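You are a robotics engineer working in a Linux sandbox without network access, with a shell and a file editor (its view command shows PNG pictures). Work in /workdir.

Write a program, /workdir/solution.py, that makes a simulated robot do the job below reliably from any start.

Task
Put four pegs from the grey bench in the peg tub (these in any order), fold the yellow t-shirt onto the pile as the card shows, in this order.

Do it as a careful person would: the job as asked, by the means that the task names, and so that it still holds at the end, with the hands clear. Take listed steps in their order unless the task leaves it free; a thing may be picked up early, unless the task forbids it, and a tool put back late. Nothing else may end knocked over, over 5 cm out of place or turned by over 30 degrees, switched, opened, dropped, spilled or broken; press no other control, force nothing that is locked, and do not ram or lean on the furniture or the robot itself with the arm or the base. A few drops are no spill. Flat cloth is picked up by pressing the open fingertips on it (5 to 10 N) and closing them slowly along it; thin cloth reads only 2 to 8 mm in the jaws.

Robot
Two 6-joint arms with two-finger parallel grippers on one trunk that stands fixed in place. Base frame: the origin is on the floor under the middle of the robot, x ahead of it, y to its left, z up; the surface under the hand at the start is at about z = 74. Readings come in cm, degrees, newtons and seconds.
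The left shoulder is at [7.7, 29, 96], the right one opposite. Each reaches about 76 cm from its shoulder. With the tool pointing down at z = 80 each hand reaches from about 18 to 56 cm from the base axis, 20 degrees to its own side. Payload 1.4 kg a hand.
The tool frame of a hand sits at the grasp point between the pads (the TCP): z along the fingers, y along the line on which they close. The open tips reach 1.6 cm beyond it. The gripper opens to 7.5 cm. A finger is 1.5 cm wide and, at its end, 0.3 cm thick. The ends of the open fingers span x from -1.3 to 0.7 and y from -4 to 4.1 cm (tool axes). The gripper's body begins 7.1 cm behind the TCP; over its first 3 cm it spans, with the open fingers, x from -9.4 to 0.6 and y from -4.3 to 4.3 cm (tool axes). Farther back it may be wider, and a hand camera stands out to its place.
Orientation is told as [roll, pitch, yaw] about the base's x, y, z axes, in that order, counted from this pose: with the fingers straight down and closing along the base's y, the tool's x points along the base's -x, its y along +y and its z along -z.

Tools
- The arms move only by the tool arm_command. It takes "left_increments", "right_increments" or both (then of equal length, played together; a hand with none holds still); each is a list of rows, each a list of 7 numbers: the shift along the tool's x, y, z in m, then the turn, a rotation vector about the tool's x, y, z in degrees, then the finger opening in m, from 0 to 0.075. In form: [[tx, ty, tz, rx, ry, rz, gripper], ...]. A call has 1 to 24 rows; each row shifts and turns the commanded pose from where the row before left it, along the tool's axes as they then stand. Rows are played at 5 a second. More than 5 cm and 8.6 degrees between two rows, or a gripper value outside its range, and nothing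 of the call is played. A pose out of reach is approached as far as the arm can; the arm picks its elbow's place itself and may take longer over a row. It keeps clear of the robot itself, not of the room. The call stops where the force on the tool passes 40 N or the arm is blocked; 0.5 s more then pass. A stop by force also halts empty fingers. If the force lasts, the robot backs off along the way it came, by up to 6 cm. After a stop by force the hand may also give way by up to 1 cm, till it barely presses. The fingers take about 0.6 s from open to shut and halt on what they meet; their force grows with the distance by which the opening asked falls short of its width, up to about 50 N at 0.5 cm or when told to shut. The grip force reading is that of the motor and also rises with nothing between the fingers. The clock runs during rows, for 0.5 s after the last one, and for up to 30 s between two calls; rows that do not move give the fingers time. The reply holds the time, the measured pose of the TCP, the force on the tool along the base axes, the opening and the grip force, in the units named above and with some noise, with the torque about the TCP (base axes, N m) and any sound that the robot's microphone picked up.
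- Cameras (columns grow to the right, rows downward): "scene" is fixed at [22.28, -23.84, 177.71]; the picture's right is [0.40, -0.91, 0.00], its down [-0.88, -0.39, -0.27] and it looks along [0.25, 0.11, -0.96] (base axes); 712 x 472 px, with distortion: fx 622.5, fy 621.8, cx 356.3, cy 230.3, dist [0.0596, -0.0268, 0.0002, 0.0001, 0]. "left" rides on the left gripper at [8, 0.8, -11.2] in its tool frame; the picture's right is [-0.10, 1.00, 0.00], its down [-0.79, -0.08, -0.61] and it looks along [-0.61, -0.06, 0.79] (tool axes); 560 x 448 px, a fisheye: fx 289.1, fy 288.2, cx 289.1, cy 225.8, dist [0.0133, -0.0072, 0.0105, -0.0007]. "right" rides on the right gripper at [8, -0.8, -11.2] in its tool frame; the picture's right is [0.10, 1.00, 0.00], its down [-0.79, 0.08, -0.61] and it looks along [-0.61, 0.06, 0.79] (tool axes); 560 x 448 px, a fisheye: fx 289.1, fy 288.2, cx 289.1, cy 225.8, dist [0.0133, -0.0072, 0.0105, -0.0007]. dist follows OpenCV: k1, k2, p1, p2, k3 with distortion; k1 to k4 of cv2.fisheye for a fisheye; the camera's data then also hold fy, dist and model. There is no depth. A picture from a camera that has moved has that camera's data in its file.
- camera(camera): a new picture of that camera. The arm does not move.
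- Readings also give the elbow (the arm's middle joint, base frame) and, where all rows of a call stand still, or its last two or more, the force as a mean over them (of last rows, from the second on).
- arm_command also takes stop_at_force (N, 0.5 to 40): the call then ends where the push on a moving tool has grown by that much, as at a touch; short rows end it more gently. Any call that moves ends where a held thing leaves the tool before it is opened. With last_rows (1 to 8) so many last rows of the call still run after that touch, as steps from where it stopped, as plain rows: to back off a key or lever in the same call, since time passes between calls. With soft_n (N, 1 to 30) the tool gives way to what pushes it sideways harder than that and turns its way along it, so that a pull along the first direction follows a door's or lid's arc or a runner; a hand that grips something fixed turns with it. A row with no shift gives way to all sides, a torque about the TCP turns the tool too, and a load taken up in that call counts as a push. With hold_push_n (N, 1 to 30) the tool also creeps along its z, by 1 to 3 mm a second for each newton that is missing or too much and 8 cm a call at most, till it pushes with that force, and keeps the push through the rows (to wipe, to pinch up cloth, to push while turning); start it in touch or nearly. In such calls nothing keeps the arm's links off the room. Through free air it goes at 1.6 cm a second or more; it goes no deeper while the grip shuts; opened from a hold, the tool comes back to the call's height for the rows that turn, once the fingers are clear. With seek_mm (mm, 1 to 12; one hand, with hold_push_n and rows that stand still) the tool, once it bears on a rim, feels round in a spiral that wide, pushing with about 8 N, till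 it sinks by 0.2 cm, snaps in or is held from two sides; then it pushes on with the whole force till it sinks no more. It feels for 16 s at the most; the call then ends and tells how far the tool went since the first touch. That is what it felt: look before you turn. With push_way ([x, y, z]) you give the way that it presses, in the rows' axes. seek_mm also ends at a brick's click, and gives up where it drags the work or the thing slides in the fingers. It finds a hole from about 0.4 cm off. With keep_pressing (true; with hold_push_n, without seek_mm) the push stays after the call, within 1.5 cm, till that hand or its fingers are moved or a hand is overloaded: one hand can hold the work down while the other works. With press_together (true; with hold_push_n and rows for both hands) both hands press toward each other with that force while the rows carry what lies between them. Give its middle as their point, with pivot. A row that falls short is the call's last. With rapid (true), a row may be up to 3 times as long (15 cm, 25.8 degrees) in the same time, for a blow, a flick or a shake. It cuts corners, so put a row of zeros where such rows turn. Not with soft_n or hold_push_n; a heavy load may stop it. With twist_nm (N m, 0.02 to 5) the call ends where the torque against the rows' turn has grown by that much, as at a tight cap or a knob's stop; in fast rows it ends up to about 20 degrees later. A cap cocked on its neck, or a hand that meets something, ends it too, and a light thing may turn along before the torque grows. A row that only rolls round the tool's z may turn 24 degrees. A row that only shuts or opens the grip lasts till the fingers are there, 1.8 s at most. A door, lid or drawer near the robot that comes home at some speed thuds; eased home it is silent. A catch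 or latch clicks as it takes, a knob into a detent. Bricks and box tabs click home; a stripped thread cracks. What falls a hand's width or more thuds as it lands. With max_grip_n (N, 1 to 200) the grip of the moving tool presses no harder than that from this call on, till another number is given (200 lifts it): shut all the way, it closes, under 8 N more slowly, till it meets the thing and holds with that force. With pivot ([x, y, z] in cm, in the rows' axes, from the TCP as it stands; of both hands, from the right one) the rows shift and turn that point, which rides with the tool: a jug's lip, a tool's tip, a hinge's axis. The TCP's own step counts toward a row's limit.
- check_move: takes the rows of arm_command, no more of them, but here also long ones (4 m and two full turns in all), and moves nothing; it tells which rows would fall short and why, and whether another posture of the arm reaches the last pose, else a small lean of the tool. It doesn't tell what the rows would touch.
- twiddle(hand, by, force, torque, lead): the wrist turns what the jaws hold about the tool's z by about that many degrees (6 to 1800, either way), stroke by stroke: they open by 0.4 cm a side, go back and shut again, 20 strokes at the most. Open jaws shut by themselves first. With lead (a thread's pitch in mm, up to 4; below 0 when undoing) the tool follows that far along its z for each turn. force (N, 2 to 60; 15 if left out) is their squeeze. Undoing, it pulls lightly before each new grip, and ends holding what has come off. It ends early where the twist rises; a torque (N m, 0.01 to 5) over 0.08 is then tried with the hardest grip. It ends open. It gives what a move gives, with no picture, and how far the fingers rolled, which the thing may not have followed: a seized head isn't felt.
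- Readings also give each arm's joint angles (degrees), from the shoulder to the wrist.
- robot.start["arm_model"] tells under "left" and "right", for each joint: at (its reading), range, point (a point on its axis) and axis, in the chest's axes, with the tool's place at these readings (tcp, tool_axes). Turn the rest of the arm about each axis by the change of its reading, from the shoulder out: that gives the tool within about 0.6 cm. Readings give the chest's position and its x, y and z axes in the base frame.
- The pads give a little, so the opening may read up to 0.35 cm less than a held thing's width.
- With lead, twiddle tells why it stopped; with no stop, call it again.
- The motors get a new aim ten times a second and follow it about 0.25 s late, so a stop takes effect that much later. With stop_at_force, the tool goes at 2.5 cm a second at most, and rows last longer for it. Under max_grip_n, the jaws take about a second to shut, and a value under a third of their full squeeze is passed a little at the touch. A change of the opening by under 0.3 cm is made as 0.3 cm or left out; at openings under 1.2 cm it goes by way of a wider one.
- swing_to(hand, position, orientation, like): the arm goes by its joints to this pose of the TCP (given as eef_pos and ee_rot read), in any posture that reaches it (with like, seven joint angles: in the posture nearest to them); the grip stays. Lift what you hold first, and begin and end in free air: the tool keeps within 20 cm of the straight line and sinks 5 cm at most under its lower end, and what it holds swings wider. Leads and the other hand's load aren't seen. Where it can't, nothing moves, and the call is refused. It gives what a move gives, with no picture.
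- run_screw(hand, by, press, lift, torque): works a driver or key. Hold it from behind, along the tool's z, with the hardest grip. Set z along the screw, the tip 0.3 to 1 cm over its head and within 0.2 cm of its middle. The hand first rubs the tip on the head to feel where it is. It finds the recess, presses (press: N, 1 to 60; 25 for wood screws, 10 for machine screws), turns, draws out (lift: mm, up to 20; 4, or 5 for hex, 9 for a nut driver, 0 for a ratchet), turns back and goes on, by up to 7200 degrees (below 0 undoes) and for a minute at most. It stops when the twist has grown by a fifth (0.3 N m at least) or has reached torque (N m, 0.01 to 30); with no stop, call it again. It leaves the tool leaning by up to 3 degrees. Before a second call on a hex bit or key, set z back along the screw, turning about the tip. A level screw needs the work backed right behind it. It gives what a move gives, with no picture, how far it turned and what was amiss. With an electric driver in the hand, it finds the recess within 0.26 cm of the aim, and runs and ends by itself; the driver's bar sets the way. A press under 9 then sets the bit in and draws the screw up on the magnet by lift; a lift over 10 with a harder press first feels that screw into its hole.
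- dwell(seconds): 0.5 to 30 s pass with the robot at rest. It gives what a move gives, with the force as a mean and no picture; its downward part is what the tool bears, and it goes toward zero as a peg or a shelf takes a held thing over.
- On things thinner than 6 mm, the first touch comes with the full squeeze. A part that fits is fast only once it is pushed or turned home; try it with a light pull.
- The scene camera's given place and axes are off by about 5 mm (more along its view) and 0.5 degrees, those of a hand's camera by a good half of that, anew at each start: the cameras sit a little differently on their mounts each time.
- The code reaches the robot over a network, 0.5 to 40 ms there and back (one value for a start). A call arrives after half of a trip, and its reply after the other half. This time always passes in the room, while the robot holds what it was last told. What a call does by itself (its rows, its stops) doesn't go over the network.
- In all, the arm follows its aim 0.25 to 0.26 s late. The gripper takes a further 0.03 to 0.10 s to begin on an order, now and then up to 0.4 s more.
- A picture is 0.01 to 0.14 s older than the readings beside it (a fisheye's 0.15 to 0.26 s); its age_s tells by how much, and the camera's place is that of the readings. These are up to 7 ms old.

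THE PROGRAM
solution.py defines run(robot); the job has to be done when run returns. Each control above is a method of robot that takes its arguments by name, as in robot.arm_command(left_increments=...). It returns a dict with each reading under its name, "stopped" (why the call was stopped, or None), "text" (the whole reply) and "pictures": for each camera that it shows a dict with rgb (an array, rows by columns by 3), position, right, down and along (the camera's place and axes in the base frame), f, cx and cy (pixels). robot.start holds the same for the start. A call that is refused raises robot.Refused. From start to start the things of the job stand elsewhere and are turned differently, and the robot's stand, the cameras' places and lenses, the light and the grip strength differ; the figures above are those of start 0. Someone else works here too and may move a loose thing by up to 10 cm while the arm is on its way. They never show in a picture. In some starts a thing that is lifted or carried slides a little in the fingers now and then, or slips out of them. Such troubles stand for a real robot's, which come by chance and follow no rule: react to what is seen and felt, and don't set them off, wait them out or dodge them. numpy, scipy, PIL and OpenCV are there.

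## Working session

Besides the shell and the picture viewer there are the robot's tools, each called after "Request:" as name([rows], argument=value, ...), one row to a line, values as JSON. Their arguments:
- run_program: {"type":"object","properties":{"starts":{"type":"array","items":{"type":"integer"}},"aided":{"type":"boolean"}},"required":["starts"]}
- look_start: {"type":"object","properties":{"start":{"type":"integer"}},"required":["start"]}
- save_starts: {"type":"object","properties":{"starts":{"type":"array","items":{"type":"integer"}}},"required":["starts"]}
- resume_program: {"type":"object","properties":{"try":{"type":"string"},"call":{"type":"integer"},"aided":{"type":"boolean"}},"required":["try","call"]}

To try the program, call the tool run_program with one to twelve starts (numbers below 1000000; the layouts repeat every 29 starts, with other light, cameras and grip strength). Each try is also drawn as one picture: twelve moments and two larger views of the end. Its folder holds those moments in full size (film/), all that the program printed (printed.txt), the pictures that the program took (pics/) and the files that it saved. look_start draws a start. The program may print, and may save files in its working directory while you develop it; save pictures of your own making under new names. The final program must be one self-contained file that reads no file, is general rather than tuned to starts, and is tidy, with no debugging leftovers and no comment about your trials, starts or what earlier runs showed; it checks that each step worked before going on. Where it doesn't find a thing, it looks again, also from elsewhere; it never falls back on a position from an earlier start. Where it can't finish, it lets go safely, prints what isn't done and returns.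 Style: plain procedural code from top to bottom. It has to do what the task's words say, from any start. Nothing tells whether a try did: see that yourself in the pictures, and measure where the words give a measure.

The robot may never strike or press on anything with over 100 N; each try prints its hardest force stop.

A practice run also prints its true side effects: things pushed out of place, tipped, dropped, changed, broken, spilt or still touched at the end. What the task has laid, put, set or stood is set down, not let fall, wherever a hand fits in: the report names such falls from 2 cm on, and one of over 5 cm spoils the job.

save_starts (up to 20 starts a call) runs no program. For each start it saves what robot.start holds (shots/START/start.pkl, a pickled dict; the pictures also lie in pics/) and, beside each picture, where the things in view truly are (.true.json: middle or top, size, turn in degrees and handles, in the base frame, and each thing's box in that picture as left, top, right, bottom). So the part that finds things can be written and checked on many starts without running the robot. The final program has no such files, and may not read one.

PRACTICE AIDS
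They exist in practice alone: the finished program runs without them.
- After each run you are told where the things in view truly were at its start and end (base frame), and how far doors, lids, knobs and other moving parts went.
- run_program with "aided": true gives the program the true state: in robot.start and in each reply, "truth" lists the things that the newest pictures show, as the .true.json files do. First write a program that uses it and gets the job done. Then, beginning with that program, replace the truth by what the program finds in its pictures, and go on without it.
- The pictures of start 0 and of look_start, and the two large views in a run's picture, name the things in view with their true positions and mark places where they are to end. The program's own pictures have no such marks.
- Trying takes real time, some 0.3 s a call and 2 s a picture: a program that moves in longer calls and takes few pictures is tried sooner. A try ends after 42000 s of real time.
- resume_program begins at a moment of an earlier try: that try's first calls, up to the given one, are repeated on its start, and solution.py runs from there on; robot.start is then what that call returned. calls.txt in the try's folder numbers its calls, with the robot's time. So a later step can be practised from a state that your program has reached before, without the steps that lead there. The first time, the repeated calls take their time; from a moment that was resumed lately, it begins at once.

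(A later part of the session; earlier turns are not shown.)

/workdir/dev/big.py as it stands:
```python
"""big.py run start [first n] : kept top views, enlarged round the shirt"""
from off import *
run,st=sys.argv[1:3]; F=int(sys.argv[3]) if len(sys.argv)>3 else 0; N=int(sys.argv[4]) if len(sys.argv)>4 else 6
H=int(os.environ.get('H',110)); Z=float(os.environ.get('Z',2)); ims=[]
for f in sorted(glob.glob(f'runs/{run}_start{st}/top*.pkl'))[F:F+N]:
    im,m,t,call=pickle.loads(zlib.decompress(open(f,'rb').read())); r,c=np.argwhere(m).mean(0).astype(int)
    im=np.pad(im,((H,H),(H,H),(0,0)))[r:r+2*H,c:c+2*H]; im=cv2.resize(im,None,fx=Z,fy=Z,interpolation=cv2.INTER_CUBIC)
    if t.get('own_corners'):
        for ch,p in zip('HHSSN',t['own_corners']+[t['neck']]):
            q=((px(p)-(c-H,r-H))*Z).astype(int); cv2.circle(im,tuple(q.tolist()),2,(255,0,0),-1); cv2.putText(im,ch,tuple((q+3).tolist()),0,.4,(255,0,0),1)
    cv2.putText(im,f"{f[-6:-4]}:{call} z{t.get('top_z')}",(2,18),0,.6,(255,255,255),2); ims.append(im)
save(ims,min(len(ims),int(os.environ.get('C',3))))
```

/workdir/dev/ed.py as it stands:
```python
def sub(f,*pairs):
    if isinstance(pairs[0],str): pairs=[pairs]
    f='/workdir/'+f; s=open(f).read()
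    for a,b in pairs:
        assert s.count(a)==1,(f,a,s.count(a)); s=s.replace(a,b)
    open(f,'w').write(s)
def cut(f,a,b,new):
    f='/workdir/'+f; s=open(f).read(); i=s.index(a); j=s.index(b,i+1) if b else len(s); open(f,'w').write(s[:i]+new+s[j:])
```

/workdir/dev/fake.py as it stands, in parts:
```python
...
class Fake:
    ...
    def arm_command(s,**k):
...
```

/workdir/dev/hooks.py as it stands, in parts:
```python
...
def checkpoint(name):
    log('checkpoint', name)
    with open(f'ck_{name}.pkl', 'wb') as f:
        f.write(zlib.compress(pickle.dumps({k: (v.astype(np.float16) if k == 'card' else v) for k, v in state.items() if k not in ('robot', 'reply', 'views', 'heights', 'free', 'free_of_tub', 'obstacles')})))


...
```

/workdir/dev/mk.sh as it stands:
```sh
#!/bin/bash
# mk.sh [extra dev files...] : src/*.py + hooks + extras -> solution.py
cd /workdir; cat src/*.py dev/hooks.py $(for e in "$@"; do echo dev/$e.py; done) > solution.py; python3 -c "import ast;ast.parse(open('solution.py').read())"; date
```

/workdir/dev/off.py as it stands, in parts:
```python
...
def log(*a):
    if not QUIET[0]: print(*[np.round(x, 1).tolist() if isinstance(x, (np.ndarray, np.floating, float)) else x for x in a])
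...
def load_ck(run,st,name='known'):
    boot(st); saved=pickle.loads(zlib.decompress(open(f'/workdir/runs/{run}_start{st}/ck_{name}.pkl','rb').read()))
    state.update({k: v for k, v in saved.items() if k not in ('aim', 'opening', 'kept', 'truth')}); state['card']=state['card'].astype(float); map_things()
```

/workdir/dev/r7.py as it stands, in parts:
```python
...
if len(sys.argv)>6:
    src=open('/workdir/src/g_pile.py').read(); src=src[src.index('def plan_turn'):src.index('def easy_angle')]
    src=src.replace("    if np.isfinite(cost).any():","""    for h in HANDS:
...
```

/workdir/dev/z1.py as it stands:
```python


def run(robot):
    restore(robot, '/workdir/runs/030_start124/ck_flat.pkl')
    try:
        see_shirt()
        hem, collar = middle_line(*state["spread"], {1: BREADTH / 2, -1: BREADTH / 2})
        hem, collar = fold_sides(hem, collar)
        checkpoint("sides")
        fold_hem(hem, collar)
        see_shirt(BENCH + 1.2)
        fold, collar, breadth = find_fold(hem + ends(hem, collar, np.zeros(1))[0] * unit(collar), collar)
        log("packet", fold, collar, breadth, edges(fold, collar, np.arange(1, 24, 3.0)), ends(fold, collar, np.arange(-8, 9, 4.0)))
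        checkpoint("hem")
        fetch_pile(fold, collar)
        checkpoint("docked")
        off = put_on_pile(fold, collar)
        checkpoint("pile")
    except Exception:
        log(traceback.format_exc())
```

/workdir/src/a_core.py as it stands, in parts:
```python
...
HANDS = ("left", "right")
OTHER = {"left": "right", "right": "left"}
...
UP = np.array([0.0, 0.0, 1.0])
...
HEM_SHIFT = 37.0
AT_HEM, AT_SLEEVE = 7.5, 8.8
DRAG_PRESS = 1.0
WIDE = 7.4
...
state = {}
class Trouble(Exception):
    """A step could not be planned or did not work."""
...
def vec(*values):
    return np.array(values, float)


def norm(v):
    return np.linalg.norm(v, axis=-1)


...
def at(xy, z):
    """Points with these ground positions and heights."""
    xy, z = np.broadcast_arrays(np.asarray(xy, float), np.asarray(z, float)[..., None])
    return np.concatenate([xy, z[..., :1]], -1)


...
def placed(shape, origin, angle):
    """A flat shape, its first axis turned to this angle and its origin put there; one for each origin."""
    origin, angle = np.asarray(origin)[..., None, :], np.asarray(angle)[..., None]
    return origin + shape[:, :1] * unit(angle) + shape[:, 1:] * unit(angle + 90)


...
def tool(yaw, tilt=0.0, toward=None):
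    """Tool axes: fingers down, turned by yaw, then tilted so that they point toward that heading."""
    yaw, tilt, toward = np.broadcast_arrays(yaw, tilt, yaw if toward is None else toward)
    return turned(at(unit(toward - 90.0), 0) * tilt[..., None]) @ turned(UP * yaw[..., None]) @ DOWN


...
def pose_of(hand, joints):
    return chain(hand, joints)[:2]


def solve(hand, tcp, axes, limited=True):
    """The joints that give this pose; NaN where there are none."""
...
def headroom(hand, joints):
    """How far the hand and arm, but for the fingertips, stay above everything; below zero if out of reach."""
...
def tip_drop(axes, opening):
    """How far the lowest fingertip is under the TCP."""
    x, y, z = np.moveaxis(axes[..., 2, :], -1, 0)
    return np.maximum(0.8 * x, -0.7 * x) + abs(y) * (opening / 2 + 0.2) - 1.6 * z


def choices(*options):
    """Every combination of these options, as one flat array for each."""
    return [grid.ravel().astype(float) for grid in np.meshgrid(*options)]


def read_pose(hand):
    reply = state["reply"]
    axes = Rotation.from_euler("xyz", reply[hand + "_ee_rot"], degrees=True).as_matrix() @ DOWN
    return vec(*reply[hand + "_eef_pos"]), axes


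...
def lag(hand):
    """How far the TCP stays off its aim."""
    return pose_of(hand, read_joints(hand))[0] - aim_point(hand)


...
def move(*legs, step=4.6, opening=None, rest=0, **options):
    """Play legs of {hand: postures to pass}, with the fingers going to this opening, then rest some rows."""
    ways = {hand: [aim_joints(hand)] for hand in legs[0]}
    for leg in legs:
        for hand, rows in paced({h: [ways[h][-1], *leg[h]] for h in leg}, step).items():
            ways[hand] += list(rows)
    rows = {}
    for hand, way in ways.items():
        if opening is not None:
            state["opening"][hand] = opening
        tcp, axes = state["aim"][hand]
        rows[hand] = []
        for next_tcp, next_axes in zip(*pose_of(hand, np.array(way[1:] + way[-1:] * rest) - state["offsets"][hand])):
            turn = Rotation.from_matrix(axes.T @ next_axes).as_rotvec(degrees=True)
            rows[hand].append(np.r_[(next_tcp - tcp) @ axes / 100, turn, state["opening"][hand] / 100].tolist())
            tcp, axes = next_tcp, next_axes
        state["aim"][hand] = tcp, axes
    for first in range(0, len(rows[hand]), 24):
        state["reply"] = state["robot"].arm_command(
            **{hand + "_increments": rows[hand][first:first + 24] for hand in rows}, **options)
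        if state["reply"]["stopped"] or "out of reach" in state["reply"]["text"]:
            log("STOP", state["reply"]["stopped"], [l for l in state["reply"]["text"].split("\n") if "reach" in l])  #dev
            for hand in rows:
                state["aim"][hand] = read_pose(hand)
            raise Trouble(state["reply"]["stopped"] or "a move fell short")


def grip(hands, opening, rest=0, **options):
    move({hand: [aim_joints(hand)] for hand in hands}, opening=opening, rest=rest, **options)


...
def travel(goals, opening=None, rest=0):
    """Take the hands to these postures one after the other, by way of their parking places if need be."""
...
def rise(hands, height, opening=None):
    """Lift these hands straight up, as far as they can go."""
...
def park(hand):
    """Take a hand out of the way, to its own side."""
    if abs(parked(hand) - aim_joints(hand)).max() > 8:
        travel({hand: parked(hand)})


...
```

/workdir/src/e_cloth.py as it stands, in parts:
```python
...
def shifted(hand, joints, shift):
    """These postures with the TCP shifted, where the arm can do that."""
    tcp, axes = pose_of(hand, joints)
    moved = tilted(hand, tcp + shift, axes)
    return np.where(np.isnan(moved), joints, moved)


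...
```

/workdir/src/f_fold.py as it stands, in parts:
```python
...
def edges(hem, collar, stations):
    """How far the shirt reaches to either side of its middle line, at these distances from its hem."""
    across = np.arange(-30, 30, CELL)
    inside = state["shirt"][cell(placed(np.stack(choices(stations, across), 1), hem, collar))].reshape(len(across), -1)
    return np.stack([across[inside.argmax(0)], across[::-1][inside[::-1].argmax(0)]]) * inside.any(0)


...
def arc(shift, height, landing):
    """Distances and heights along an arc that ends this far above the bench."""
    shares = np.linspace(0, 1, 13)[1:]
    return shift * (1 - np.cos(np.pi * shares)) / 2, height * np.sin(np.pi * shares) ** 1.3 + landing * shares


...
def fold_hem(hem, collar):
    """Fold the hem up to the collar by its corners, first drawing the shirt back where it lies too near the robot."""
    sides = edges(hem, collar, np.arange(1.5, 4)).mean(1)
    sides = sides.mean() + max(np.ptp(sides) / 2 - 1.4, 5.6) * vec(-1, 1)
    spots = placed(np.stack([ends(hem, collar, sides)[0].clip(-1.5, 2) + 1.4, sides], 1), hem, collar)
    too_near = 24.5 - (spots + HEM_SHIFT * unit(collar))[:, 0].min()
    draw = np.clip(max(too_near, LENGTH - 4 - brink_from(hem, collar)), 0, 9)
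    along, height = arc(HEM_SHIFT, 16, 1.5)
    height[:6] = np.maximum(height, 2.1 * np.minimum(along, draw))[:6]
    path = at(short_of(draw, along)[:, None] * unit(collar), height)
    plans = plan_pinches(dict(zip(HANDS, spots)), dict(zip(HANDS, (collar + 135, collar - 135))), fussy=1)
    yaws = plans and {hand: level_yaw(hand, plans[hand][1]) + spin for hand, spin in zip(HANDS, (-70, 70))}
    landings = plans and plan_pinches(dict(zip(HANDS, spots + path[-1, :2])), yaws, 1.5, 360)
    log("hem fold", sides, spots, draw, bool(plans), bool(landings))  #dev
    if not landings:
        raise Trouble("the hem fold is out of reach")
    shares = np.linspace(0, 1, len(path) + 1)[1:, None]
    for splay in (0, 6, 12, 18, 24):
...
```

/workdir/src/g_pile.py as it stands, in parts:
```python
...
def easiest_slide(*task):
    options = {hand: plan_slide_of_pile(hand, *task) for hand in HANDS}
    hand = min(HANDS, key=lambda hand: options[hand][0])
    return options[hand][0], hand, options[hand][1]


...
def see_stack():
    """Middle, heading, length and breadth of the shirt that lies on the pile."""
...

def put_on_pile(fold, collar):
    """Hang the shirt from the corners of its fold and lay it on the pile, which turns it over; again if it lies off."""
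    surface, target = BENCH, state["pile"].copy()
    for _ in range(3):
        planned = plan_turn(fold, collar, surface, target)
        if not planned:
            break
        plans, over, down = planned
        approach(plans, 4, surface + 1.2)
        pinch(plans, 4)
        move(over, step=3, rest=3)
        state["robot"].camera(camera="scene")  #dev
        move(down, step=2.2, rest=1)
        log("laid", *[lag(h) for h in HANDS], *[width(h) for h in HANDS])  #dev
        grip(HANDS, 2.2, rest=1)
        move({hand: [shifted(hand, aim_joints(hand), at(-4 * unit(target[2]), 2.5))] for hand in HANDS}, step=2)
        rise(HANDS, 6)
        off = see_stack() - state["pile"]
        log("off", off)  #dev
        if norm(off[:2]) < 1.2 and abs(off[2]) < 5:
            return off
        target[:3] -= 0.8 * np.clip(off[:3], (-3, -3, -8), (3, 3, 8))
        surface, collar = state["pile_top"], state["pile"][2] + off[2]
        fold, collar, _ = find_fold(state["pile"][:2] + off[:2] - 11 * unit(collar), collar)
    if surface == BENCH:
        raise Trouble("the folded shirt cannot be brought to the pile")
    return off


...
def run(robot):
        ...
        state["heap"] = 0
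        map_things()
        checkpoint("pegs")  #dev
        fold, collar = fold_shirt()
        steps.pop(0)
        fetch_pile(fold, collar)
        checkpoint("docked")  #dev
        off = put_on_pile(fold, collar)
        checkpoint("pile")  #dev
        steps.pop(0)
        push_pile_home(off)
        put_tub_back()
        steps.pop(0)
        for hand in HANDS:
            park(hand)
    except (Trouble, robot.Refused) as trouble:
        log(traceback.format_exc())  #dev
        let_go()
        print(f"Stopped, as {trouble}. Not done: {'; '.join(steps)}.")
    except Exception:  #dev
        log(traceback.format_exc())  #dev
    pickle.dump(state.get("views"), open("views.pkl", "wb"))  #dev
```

View /workdir/tmp/s.png

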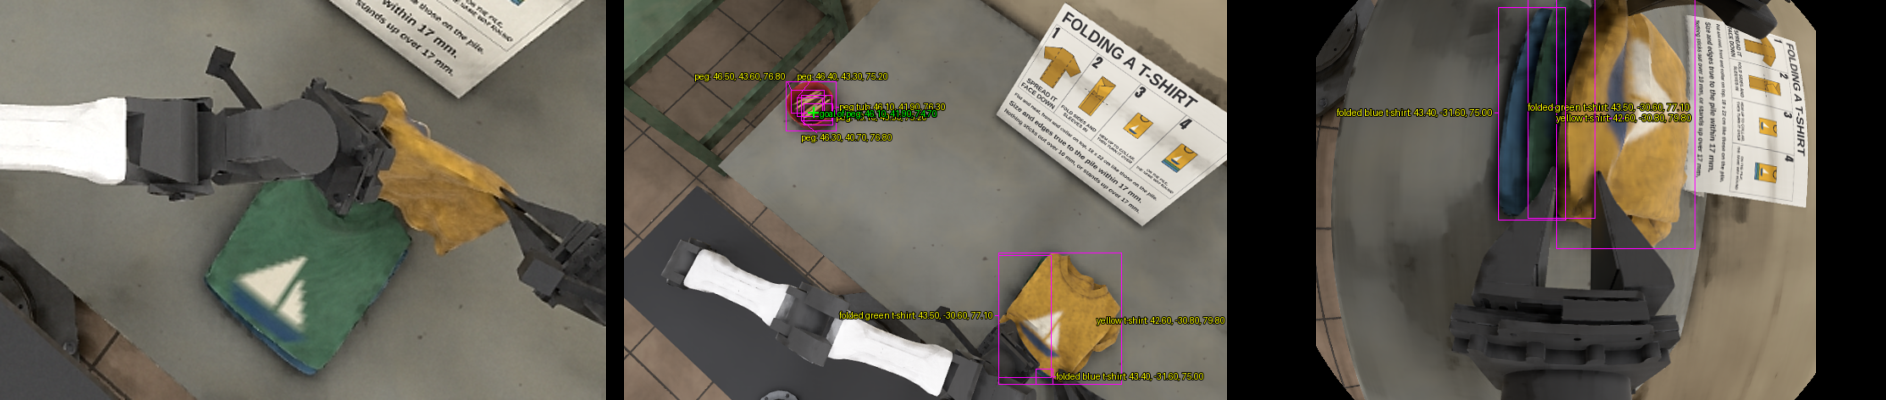

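```bash
cd /workdir
python3 - <<'E'
import sys; sys.path.insert(0,'dev')
from ed import *
sub('src/a_core.py','AT_HEM, AT_SLEEVE = 7.5, 8.8\n','AT_HEM, AT_SLEEVE = 7.2, 8.8\n')
cut('src/a_core.py','    rows = {}\n    for hand, way in ways.items():\n        if opening is not None','def grip(','''    ways = {hand: np.array(way[1:] + way[-1:] * rest) for hand, way in ways.items()}
    if opening is not None:
        state["opening"].update(dict.fromkeys(ways, opening))
    while len(next(iter(ways.values()))):
        rows = {hand + "_increments": rows_through(hand, way[:24]) for hand, way in ways.items()}
        ways = {hand: way[24:] for hand, way in ways.items()}
        reply = state["reply"] = state["robot"].arm_command(**rows, **options)
        if reply["stopped"] or "out of reach" in reply["text"]:
            log("STOP", reply["stopped"], [l for l in reply["text"].split("\\n") if "reach" in l], *map(aim_joints, ways))  #dev
            short = max(norm(lag(hand)) for hand in ways)
            state["aim"].update({hand: read_pose(hand) for hand in ways})
            if reply["stopped"] or short > 3:
                raise Trouble(reply["stopped"] or "a move fell short")
            if len(next(iter(ways.values()))):
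                move(ways, step=step, **options)
            return


def rows_through(hand, way):
    """The rows that take a hand from its aim through these postures, the last of which becomes its aim."""
    rows = []
    for goal in zip(*pose_of(hand, way - state["offsets"][hand])):
        (tcp, axes), state["aim"][hand] = state["aim"][hand], goal
        turn = Rotation.from_matrix(axes.T @ goal[1]).as_rotvec(degrees=True)
        rows.append(np.r_[(goal[0] - tcp) @ axes / 100, turn, state["opening"][hand] / 100].tolist())
    return rows


''')
sub('src/f_fold.py',
('''    along, height = arc(HEM_SHIFT, 16, 1.5)
    height[:6] = np.maximum(height, 2.1 * np.minimum(along, draw))[:6]
''','''    along = arc(HEM_SHIFT, 0, 0)[0]
    height = np.interp(along, (0, 2.5, 8, 30, 34.5, HEM_SHIFT), (0, 4, 6.5, 7, 5, 1.5))
'''),
("max(np.ptp(sides) / 2 - 1.4, 5.6)","max(np.ptp(sides) / 2 - 1.2, 5.5)"))
sub('src/g_pile.py','def put_on_pile','''def tuck_in(side, station, outer):
    """Push what sticks out at this side of the pile, this far along it from its middle, under the shirt's chest."""
    middle, angle = state["pile"][:2], state["pile"][2]
    spots = placed(np.stack(choices(station, side * np.linspace(outer + 2.5, 6.5, 4)), 1), middle, angle)
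    yaws = angle - 90 * side + np.stack(choices((0, 180), np.zeros(4)))[0].reshape(4, 2).T
    leans = np.stack([np.linspace(40, 56, 5), np.linspace(-40, -56, 5)])
    cost, hand, way = easiest_slide(spots, yaws, leans, state["pile_top"] + 0.5)
    log("tuck", hand, side, station, outer, cost)  #dev
    if np.isfinite(cost):
        park(OTHER[hand])
        travel({hand: shifted(hand, way[0], 7 * UP)}, opening=4)
        move({hand: way[:1]}, step=2.5, rest=1)
        way = shifted(hand, way, -UP * lag(hand)[2])
        move({hand: way}, step=1.5, rest=1)
        log("tucked", lag(hand))  #dev
        move({hand: way[:1]}, step=2.5)
        rise([hand], 8)


def put_on_pile''')
sub('dev/z1.py','''        checkpoint("pile")
''','''        checkpoint("pile")
        for _ in range(3):
            stations = np.arange(-10, 11.0)
            e = edges(state["pile"][:2], state["pile"][2], stations); log('stack edges', e[:, ::2])
            out = abs(e - np.mean(e[:, 2:8])) * (e != 0)
            k, i = np.unravel_index(out.argmax(), out.shape)
            if out.max() < 9.7: break
            tuck_in(2 * k - 1, stations[out[k] > out.max() - 0.8].mean(), abs(e[k, i]))
            log('off', see_stack() - state["pile"])
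''')
E
sed -n '/^def move/,/^def rows_through/p' src/a_core.py | head -12; dev/mk.sh hooks2 z1; cd dev; timeout 500 python3 - <<'E'
from off import *
load_ck('032',124,'docked'); side=-1
middle, angle = state["pile"][:2], state["pile"][2]
for side in (-1,1):
    spots = placed(np.stack(choices(6, side * np.linspace(11 + 2.5, 6.5, 4)), 1), middle, angle)
    yaws = angle - 90 * side + np.stack(choices((0, 180), np.zeros(4)))[0].reshape(4, 2).T
    print(yaws)
    leans = np.stack([np.linspace(40, 56, 5), np.linspace(-40, -56, 5)])
    c,h,w=easiest_slide(spots, yaws, leans, state["pile_top"] + 0.5); print(c,h,w.round(), pose_of(h,w)[1][0].round(2))
E
```

```text
def move(*legs, step=4.6, opening=None, rest=0, **options):
    """Play legs of {hand: postures to pass}, with the fingers going to this opening, then rest some rows."""
    ways = {hand: [aim_joints(hand)] for hand in legs[0]}
    for leg in legs:
        for hand, rows in paced({h: [ways[h][-1], *leg[h]] for h in leg}, step).items():
            ways[hand] += list(rows)
    ways = {hand: np.array(way[1:] + way[-1:] * rest) for hand, way in ways.items()}
    if opening is not None:
        state["opening"].update(dict.fromkeys(ways, opening))
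    while len(next(iter(ways.values()))):
        rows = {hand + "_increments": rows_through(hand, way[:24]) for hand, way in ways.items()}
        ways = {hand: way[24:] for hand, way in ways.items()}
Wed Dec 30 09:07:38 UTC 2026
[[ 91.54815769  91.54815769  91.54815769  91.54815769]
 [271.54815769 271.54815769 271.54815769 271.54815769]]
inf left [[nan nan nan nan nan nan]
 [nan nan nan nan nan nan]
 [nan nan nan nan nan nan]
 [nan nan nan nan nan nan]] [[nan nan nan]
 [nan nan nan]
 [nan nan nan]]
[[-88.45184231 -88.45184231 -88.45184231 -88.45184231]
 [ 91.54815769  91.54815769  91.54815769  91.54815769]]
inf left [[-42.  71.  41.  34. 120.  37.]
 [-43.  74.  37.  31. 122.  34.]
 [-44.  78.  33.  27. 124.  31.]
 [ nan  nan  nan  nan  nan  nan]] [[-0.02  1.    0.02]
 [ 0.72  0.03 -0.69]
 [-0.69 -0.   -0.72]]
```

```bash
cd /workdir/dev; timeout 500 python3 - <<'E'
from off import *
np.set_printoptions(precision=1,suppress=True,linewidth=200)
load_ck('032',124,'docked')
middle, angle = state["pile"][:2], state["pile"][2]
for side in (-1,1):
  spots = placed(np.stack(choices(6, side * np.linspace(11 + 2.5, 6.5, 2)), 1), middle, angle)
  for hand in HANDS:
    for flip,sg in ((0,1),(180,-1)):
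        L=np.arange(0,57,8.)
        axes=tool(angle-90*side+flip, sg*L)
        w=solve(hand, at(spots[:,None]-1.6*axes[...,:2,2], state["pile_top"]+.5+tip_drop(axes,WIDE)),axes)
        print(side,hand,flip,headroom(hand,w).min(0))
E
```

```text
-1 left 0 [-99. -99. -99. -99. -99. -99. -99. -99.]
-1 left 180 [-99. -99. -99. -99. -99. -99. -99. -99.]
-1 right 0 [  3.1   3.4   3.5   3.6 -99.  -99.  -99.  -99. ]
-1 right 180 [  3.1   3.    2.7   2.4 -99.  -99.  -99.  -99. ]
1 left 0 [-99. -99. -99. -99. -99. -99. -99. -99.]
1 left 180 [-99. -99. -99. -99. -99. -99. -99. -99.]
1 right 0 [  3.1   3.4   3.5 -99.  -99.  -99.  -99.  -99. ]
1 right 180 [  3.1   3.    2.7   2.4   2.  -99.  -99.  -99. ]
```

```bash
cd /workdir; python3 - <<'E'
import sys; sys.path.insert(0,'dev')
from ed import *
cut('src/g_pile.py','    yaws = angle - 90 * side + np.stack','    log("tuck"','''    for lean, slant in ((45, 80), (45, 65), (35, 80), (35, 65), (25, 90), (15, 90)):
        yaws = angle - slant * side + vec(0, 180)[:, None] + np.zeros(4)
        cost, hand, way = easiest_slide(spots, yaws, lean * vec(1, -1)[:, None], state["pile_top"] + 0.5)
        if np.isfinite(cost):
            break
''')
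sub('src/g_pile.py','log("tuck", hand, side, station, outer, cost)','log("tuck", hand, side, station, outer, lean, slant, cost)')
E
dev/mk.sh hooks2 z1
```

```text
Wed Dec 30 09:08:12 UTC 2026
```

Request:
resume_program(try="030_start124", call=368, aided=true)

```text
start 124: the program ran to its end; ended at 854 s after 174 calls; force stops 0; side effects: wash pile was pushed out of place; picture: runs/033_start124/film.png
truly, at the start (base frame, cm): peg middle [33.7, 15.3, 74.8], turned -19.0 degrees; peg tub middle [47.2, 23.9, 76.3], turned -98.0 degrees; peg middle [29.9, 22.8, 74.8], turned 20.0 degrees; peg middle [33.5, 6.6, 74.8], turned -5.0 degrees; peg middle [48.0, 9.2, 74.8], turned 145.0 degrees; yellow t-shirt middle [47.5, -21.9, 76.2], its own corners (two of the hem, then the upper outer ends) [[42.7, -24.7, 74.3], [47.8, -21.3, 74.2], [51.3, -27.7, 74.1], [42.0, -10.9, 74.2]], the middle of its top edge [51.7, -18.0, 74.2], 22% lying open
truly, at the end (base frame, cm): peg middle [46.4, 43.3, 75.2], turned -16.0 degrees; peg tub middle [46.1, 41.9, 76.3], turned -100.0 degrees; peg middle [46.1, 40.5, 75.2], turned -10.0 degrees; peg middle [46.5, 43.6, 76.8], turned 162.0 degrees; peg middle [46.3, 40.7, 76.8], turned -10.0 degrees; yellow t-shirt middle [42.0, -30.0, 79.8], its own corners (two of the hem, then the upper outer ends) [[49.7, -27.2, 79.6], [49.2, -35.1, 78.5], [48.3, -35.7, 78.9], [43.5, -24.3, 80.6]], the middle of its top edge [53.6, -28.7, 79.1], 27% lying open; folded green t-shirt middle [43.3, -30.1, 77.1], turned -90.0 degrees; folded blue t-shirt middle [43.2, -31.2, 75.0], turned -93.0 degrees
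```

```bash
cd /workdir; grep -vE "shifts|press|slid" runs/033_start124/log.txt | cut -c1-330 | tail -22; H=96 Z=2.3 C=3 python3 dev/big.py 033 124 4 4
```

```text
113:751/445 seen 5 area 643 0.5 78.2
113:751/445 edges [[-8.0,-8.0,-8.5,-8.5,-8.8,-9.8,-10.5],[5.0,5.8,7.0,7.5,7.5,7.0,6.2]]
113:751/445 checkpoint sides
113:751/445 hem fold [-6.3,4.7] [[67.0,8.5],[67.0,-2.5]] 0.0 True True
122:765/470 shut 0.2 0.3
134:790/544 seen 6 area 344 0.2 78.4
134:790/544 packet [47.6,0.5] 180.3 16.9 [[-7.8,-8.0,-8.0,-8.2,-8.5,-8.5,-8.5,-0.0],[8.0,8.5,8.2,8.2,8.5,8.8,8.5,0.0]] [[2.0,0.0,0.0,0.2,1.0],[19.5,20.0,20.2,21.5,19.5]]
134:790/544 checkpoint hem
134:790/544 dock [42.8,-30.5] 0.0 25.3
138:799/552 dragged right [46.2,-52.8] [-2.4,15.8] [1.1,-1.3,0.9]
142:802/556 pile [44.9,-38.5] 3.1 21.0 17.6
145:807/562 dragged right [44.9,-38.5] [-2.7,9.7] [-0.1,-0.5,0.5]
152:813/568 pile [42.1,-30.0] 180.0 21.0 17.8
152:813/569 checkpoint docked
161:827/617 shut 0.6 0.5
164:837/761 laid [0.8,0.2,0.7] [-0.1,0.2,0.3] 0.6 0.5
165:838/788 STOP None ["left hand out of reach, approached as far as the arm can: row 1 (row 1: the arm can't take that pose from this posture; short by 0.0 cm and 4.0 degrees)"] [-72.8,72.3,38.8,41.4,63.1,28.7] [-47.2,25.8,144.8,-1.7,40.8,37.4]
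174:854/812 seen 7 area 368 0.3 82.1
174:854/812 stack ('gree', [43.3, -30.1, 77.1], -90.0, None, None) ('blue', [43.2, -31.2, 75.0], -93.0, None, None) ('t-sh', [42.0, -30.0, 79.8], None, 82.1, [[52.9, -38.7, 78.8], [52.6, -20.9, 78.7], [31.9, -22.0, 79.6], [33.0, -38.0, 79.9]])
174:854/812 off [-0.1,0.2,0.0,1.2,0.5]
174:854/812 checkpoint pile
174:854/812 stack edges [[-6.2,-8.2,-8.2,-8.5,-8.5,-8.5,-8.5,-8.8,-8.8,-8.5,-8.0],[7.8,8.0,8.5,8.8,8.8,8.8,9.0,9.2,9.2,9.2,8.2]]
```

View /workdir/tmp/s.png

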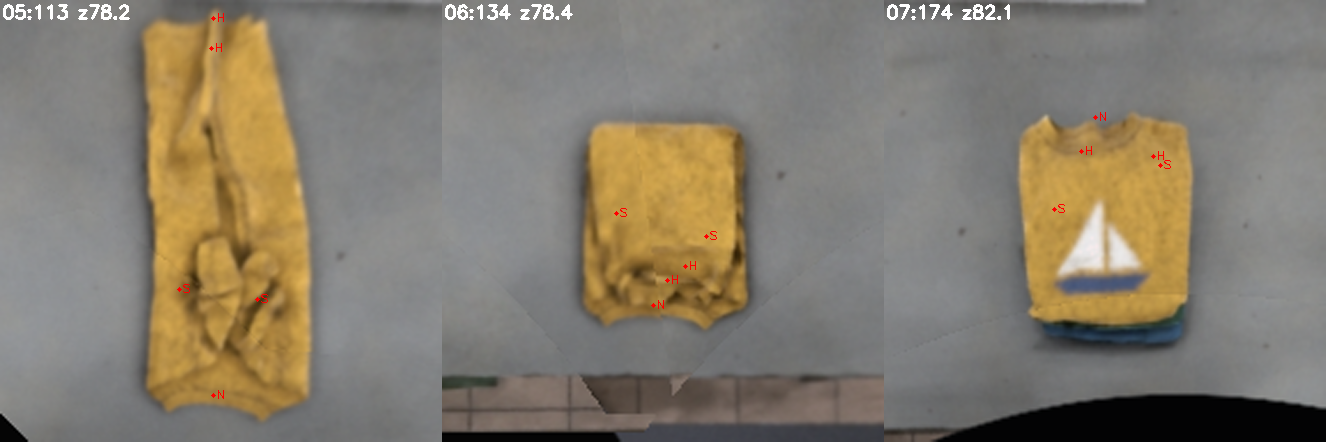

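```bash
cd /workdir
cat dev/maps.py; cat dev/r4.py
```

```text
from off import *
def layout(k,name='known'):
    st=87+k
    run=[r for r in ('029','028','027') if os.path.exists(f'/workdir/runs/{r}_start{st}/ck_{name}.pkl')][0]
    load_ck(run,st,name)
    f=f'/workdir/tmp/card{k}.pkl'
    if not os.path.exists(f):
        import off
        c,q=[a.astype(np.float32) for a in pickle.load(open(f'/workdir/tmp/mos{k}.pkl','rb'))]
        real=off.mosaic; off.mosaic=lambda v,z:(c,q); old=state['bench']; learn_bench(None); off.mosaic=real
        pickle.dump((state['card'].astype(np.float16),(state['bench']|old)&(state['card']==0)),open(f,'wb'))
    card,state['bench']=pickle.load(open(f,'rb')); state['card']=card.astype(float); state['home']=state['tub']; map_things()
def picture(k):
    im=np.zeros(GRID_X.shape+(3,),np.uint8); im[state['bench']]=110; im[state['card']>0]=220; im[state['shirt']]=(200,160,40)
    im[(state['obstacles']<0)&(state['card']==0)]=(40,140,80); im[norm(GRID-state['tub'])<TUB_RADIUS]=(200,30,30); im[on_plate(GRID)]=(30,30,90)
    for h in HANDS: im[abs(norm(GRID-BASE[h][:2])-64)<.25]=(0,255,255)
    cv2.putText(im,str(k),(120,90),0,1.6,(255,255,255),3)
    return im
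def poly(im,P,col,closed=True): cv2.polylines(im,[px(P)],closed,col,3)
def rect(a,b): return np.array([[a,b],[a,-b],[-a,-b],[-a,b]])/2
if __name__=='__main__':
    ims=[]
    for k in range(29):
        layout(k); ims.append(picture(k)[30:450,60:])
    save(ims,5,scale=.52)
from maps import *
import off
QUIET[0]=1
def slide(goals,costs):
    room = np.minimum(state["free_of_tub"], -depth(state["shirt"]))[cell(np.linspace(state["tub"], goals, 12, axis=1))]
    clear = room.min(1) > min(room[0, 0], TUB_RADIUS + 1) - 1
    options = [(costs[k] + 0.1 * far, hand, goals[k]) for k in np.flatnonzero(clear) for hand in HANDS for far in [max(norm(place - BASE[hand][:2]) for place in (goals[k], state["tub"]))] if far < 71]
    for _, hand, goal in sorted(options, key=lambda option: option[0])[:40]:
        if plan_slide(hand, goal) is not None: state['tub']=goal; map_things(); return
    raise Trouble('no way')
off.slide_tub=slide
def prep(k):
    layout(k); state['pile_home']=state['pile'].copy()
    state['spread']=hem,collar=plan_spread(); clear_tub_from(work_area(hem,collar)); state['heap']=0; map_things(); return hem,collar
if __name__=='__main__':
  np.set_printoptions(precision=1,suppress=True,linewidth=200)
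  for k in map(int,sys.argv[1:]):
    hem,collar=prep(k)
    m,tr=plan_hem_lay(); P=hold_points(m,tr,26)
    print(k,hem,collar,state['tub'])
    for h in HANDS:
        for mg in (0.3,-.7):
            J=postures(h,P[h],0*P[h][:,0]+wrap(tr,180),mg); print(h,mg,P[h][-1],norm(P[h][-1,:2]-BASE[h][:2]).round(),np.isnan(J[:,0])*1)
    draw=np.clip(max(24.5-(hem+38.4*unit(collar))[0], LENGTH-4-brink_from(hem,collar)),0,9)
    fold=hem+(20-draw)*unit(collar); state['shirt']=covered(placed(rect(22,19)+(11,0),fold,collar)); print('fold',fold)
    for a in (-20,0,20,40):
        print(a); 
        for x in range(62,30,-4): print(x,''.join('#' if plan_turn(fold,collar,BENCH,np.r_[x,y,a,21,17.3]) else '.' for y in range(-4,-42,-4)))
```

```bash
cd /workdir; ls; wc -l src/*; ls dev
```

```text
dev
pics
runs
shots
solution.py
src
start0
tmp
  445 src/a_core.py
  258 src/b_sight.py
  120 src/c_bench.py
  209 src/d_pegs.py
  518 src/e_cloth.py
  160 src/f_fold.py
  260 src/g_pile.py
 1970 total
an10.py
an10b.py
big.py
c5.py
cal1.py
cal2.py
cal3.py
cal4.py
card.py
cl.py
close.py
dry.py
e1.py
e2.py
e3.py
e4.py
ed.py
fake.py
fin.py
g1.py
g2.py
g3.py
g4.py
g5.py
hooks.py
hooks2.py
k1.py
lay.py
lib.py
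lib2.py
maps.py
mk.sh
mos.py
off.py
pick.py
r1.py
r2.py
r3.py
r4.py
r5.py
r6.py
r7.py
s0.py
s1.py
sheet.py
sheet2.py
t1.py
t10.py
t11.py
t12.py
t13.py
t14.py
t15.py
t16.py
t17.py
t18.py
t19.py
t2.py
t20.py
t21.py
t3.py
t4.py
t5.py
t6.py
t7.py
t8.py
t9.py
tk.py
tops.py
tr.py
u1.py
u10.py
u2.py
u3.py
u4.py
u5.py
u6.py
u7.py
u8.py
u9.py
util.py
v1.py
x1.py
x2.py
x3.py
x4.py
x5.py
y1.py
y2.py
y3.py
y4.py
z1.py
```

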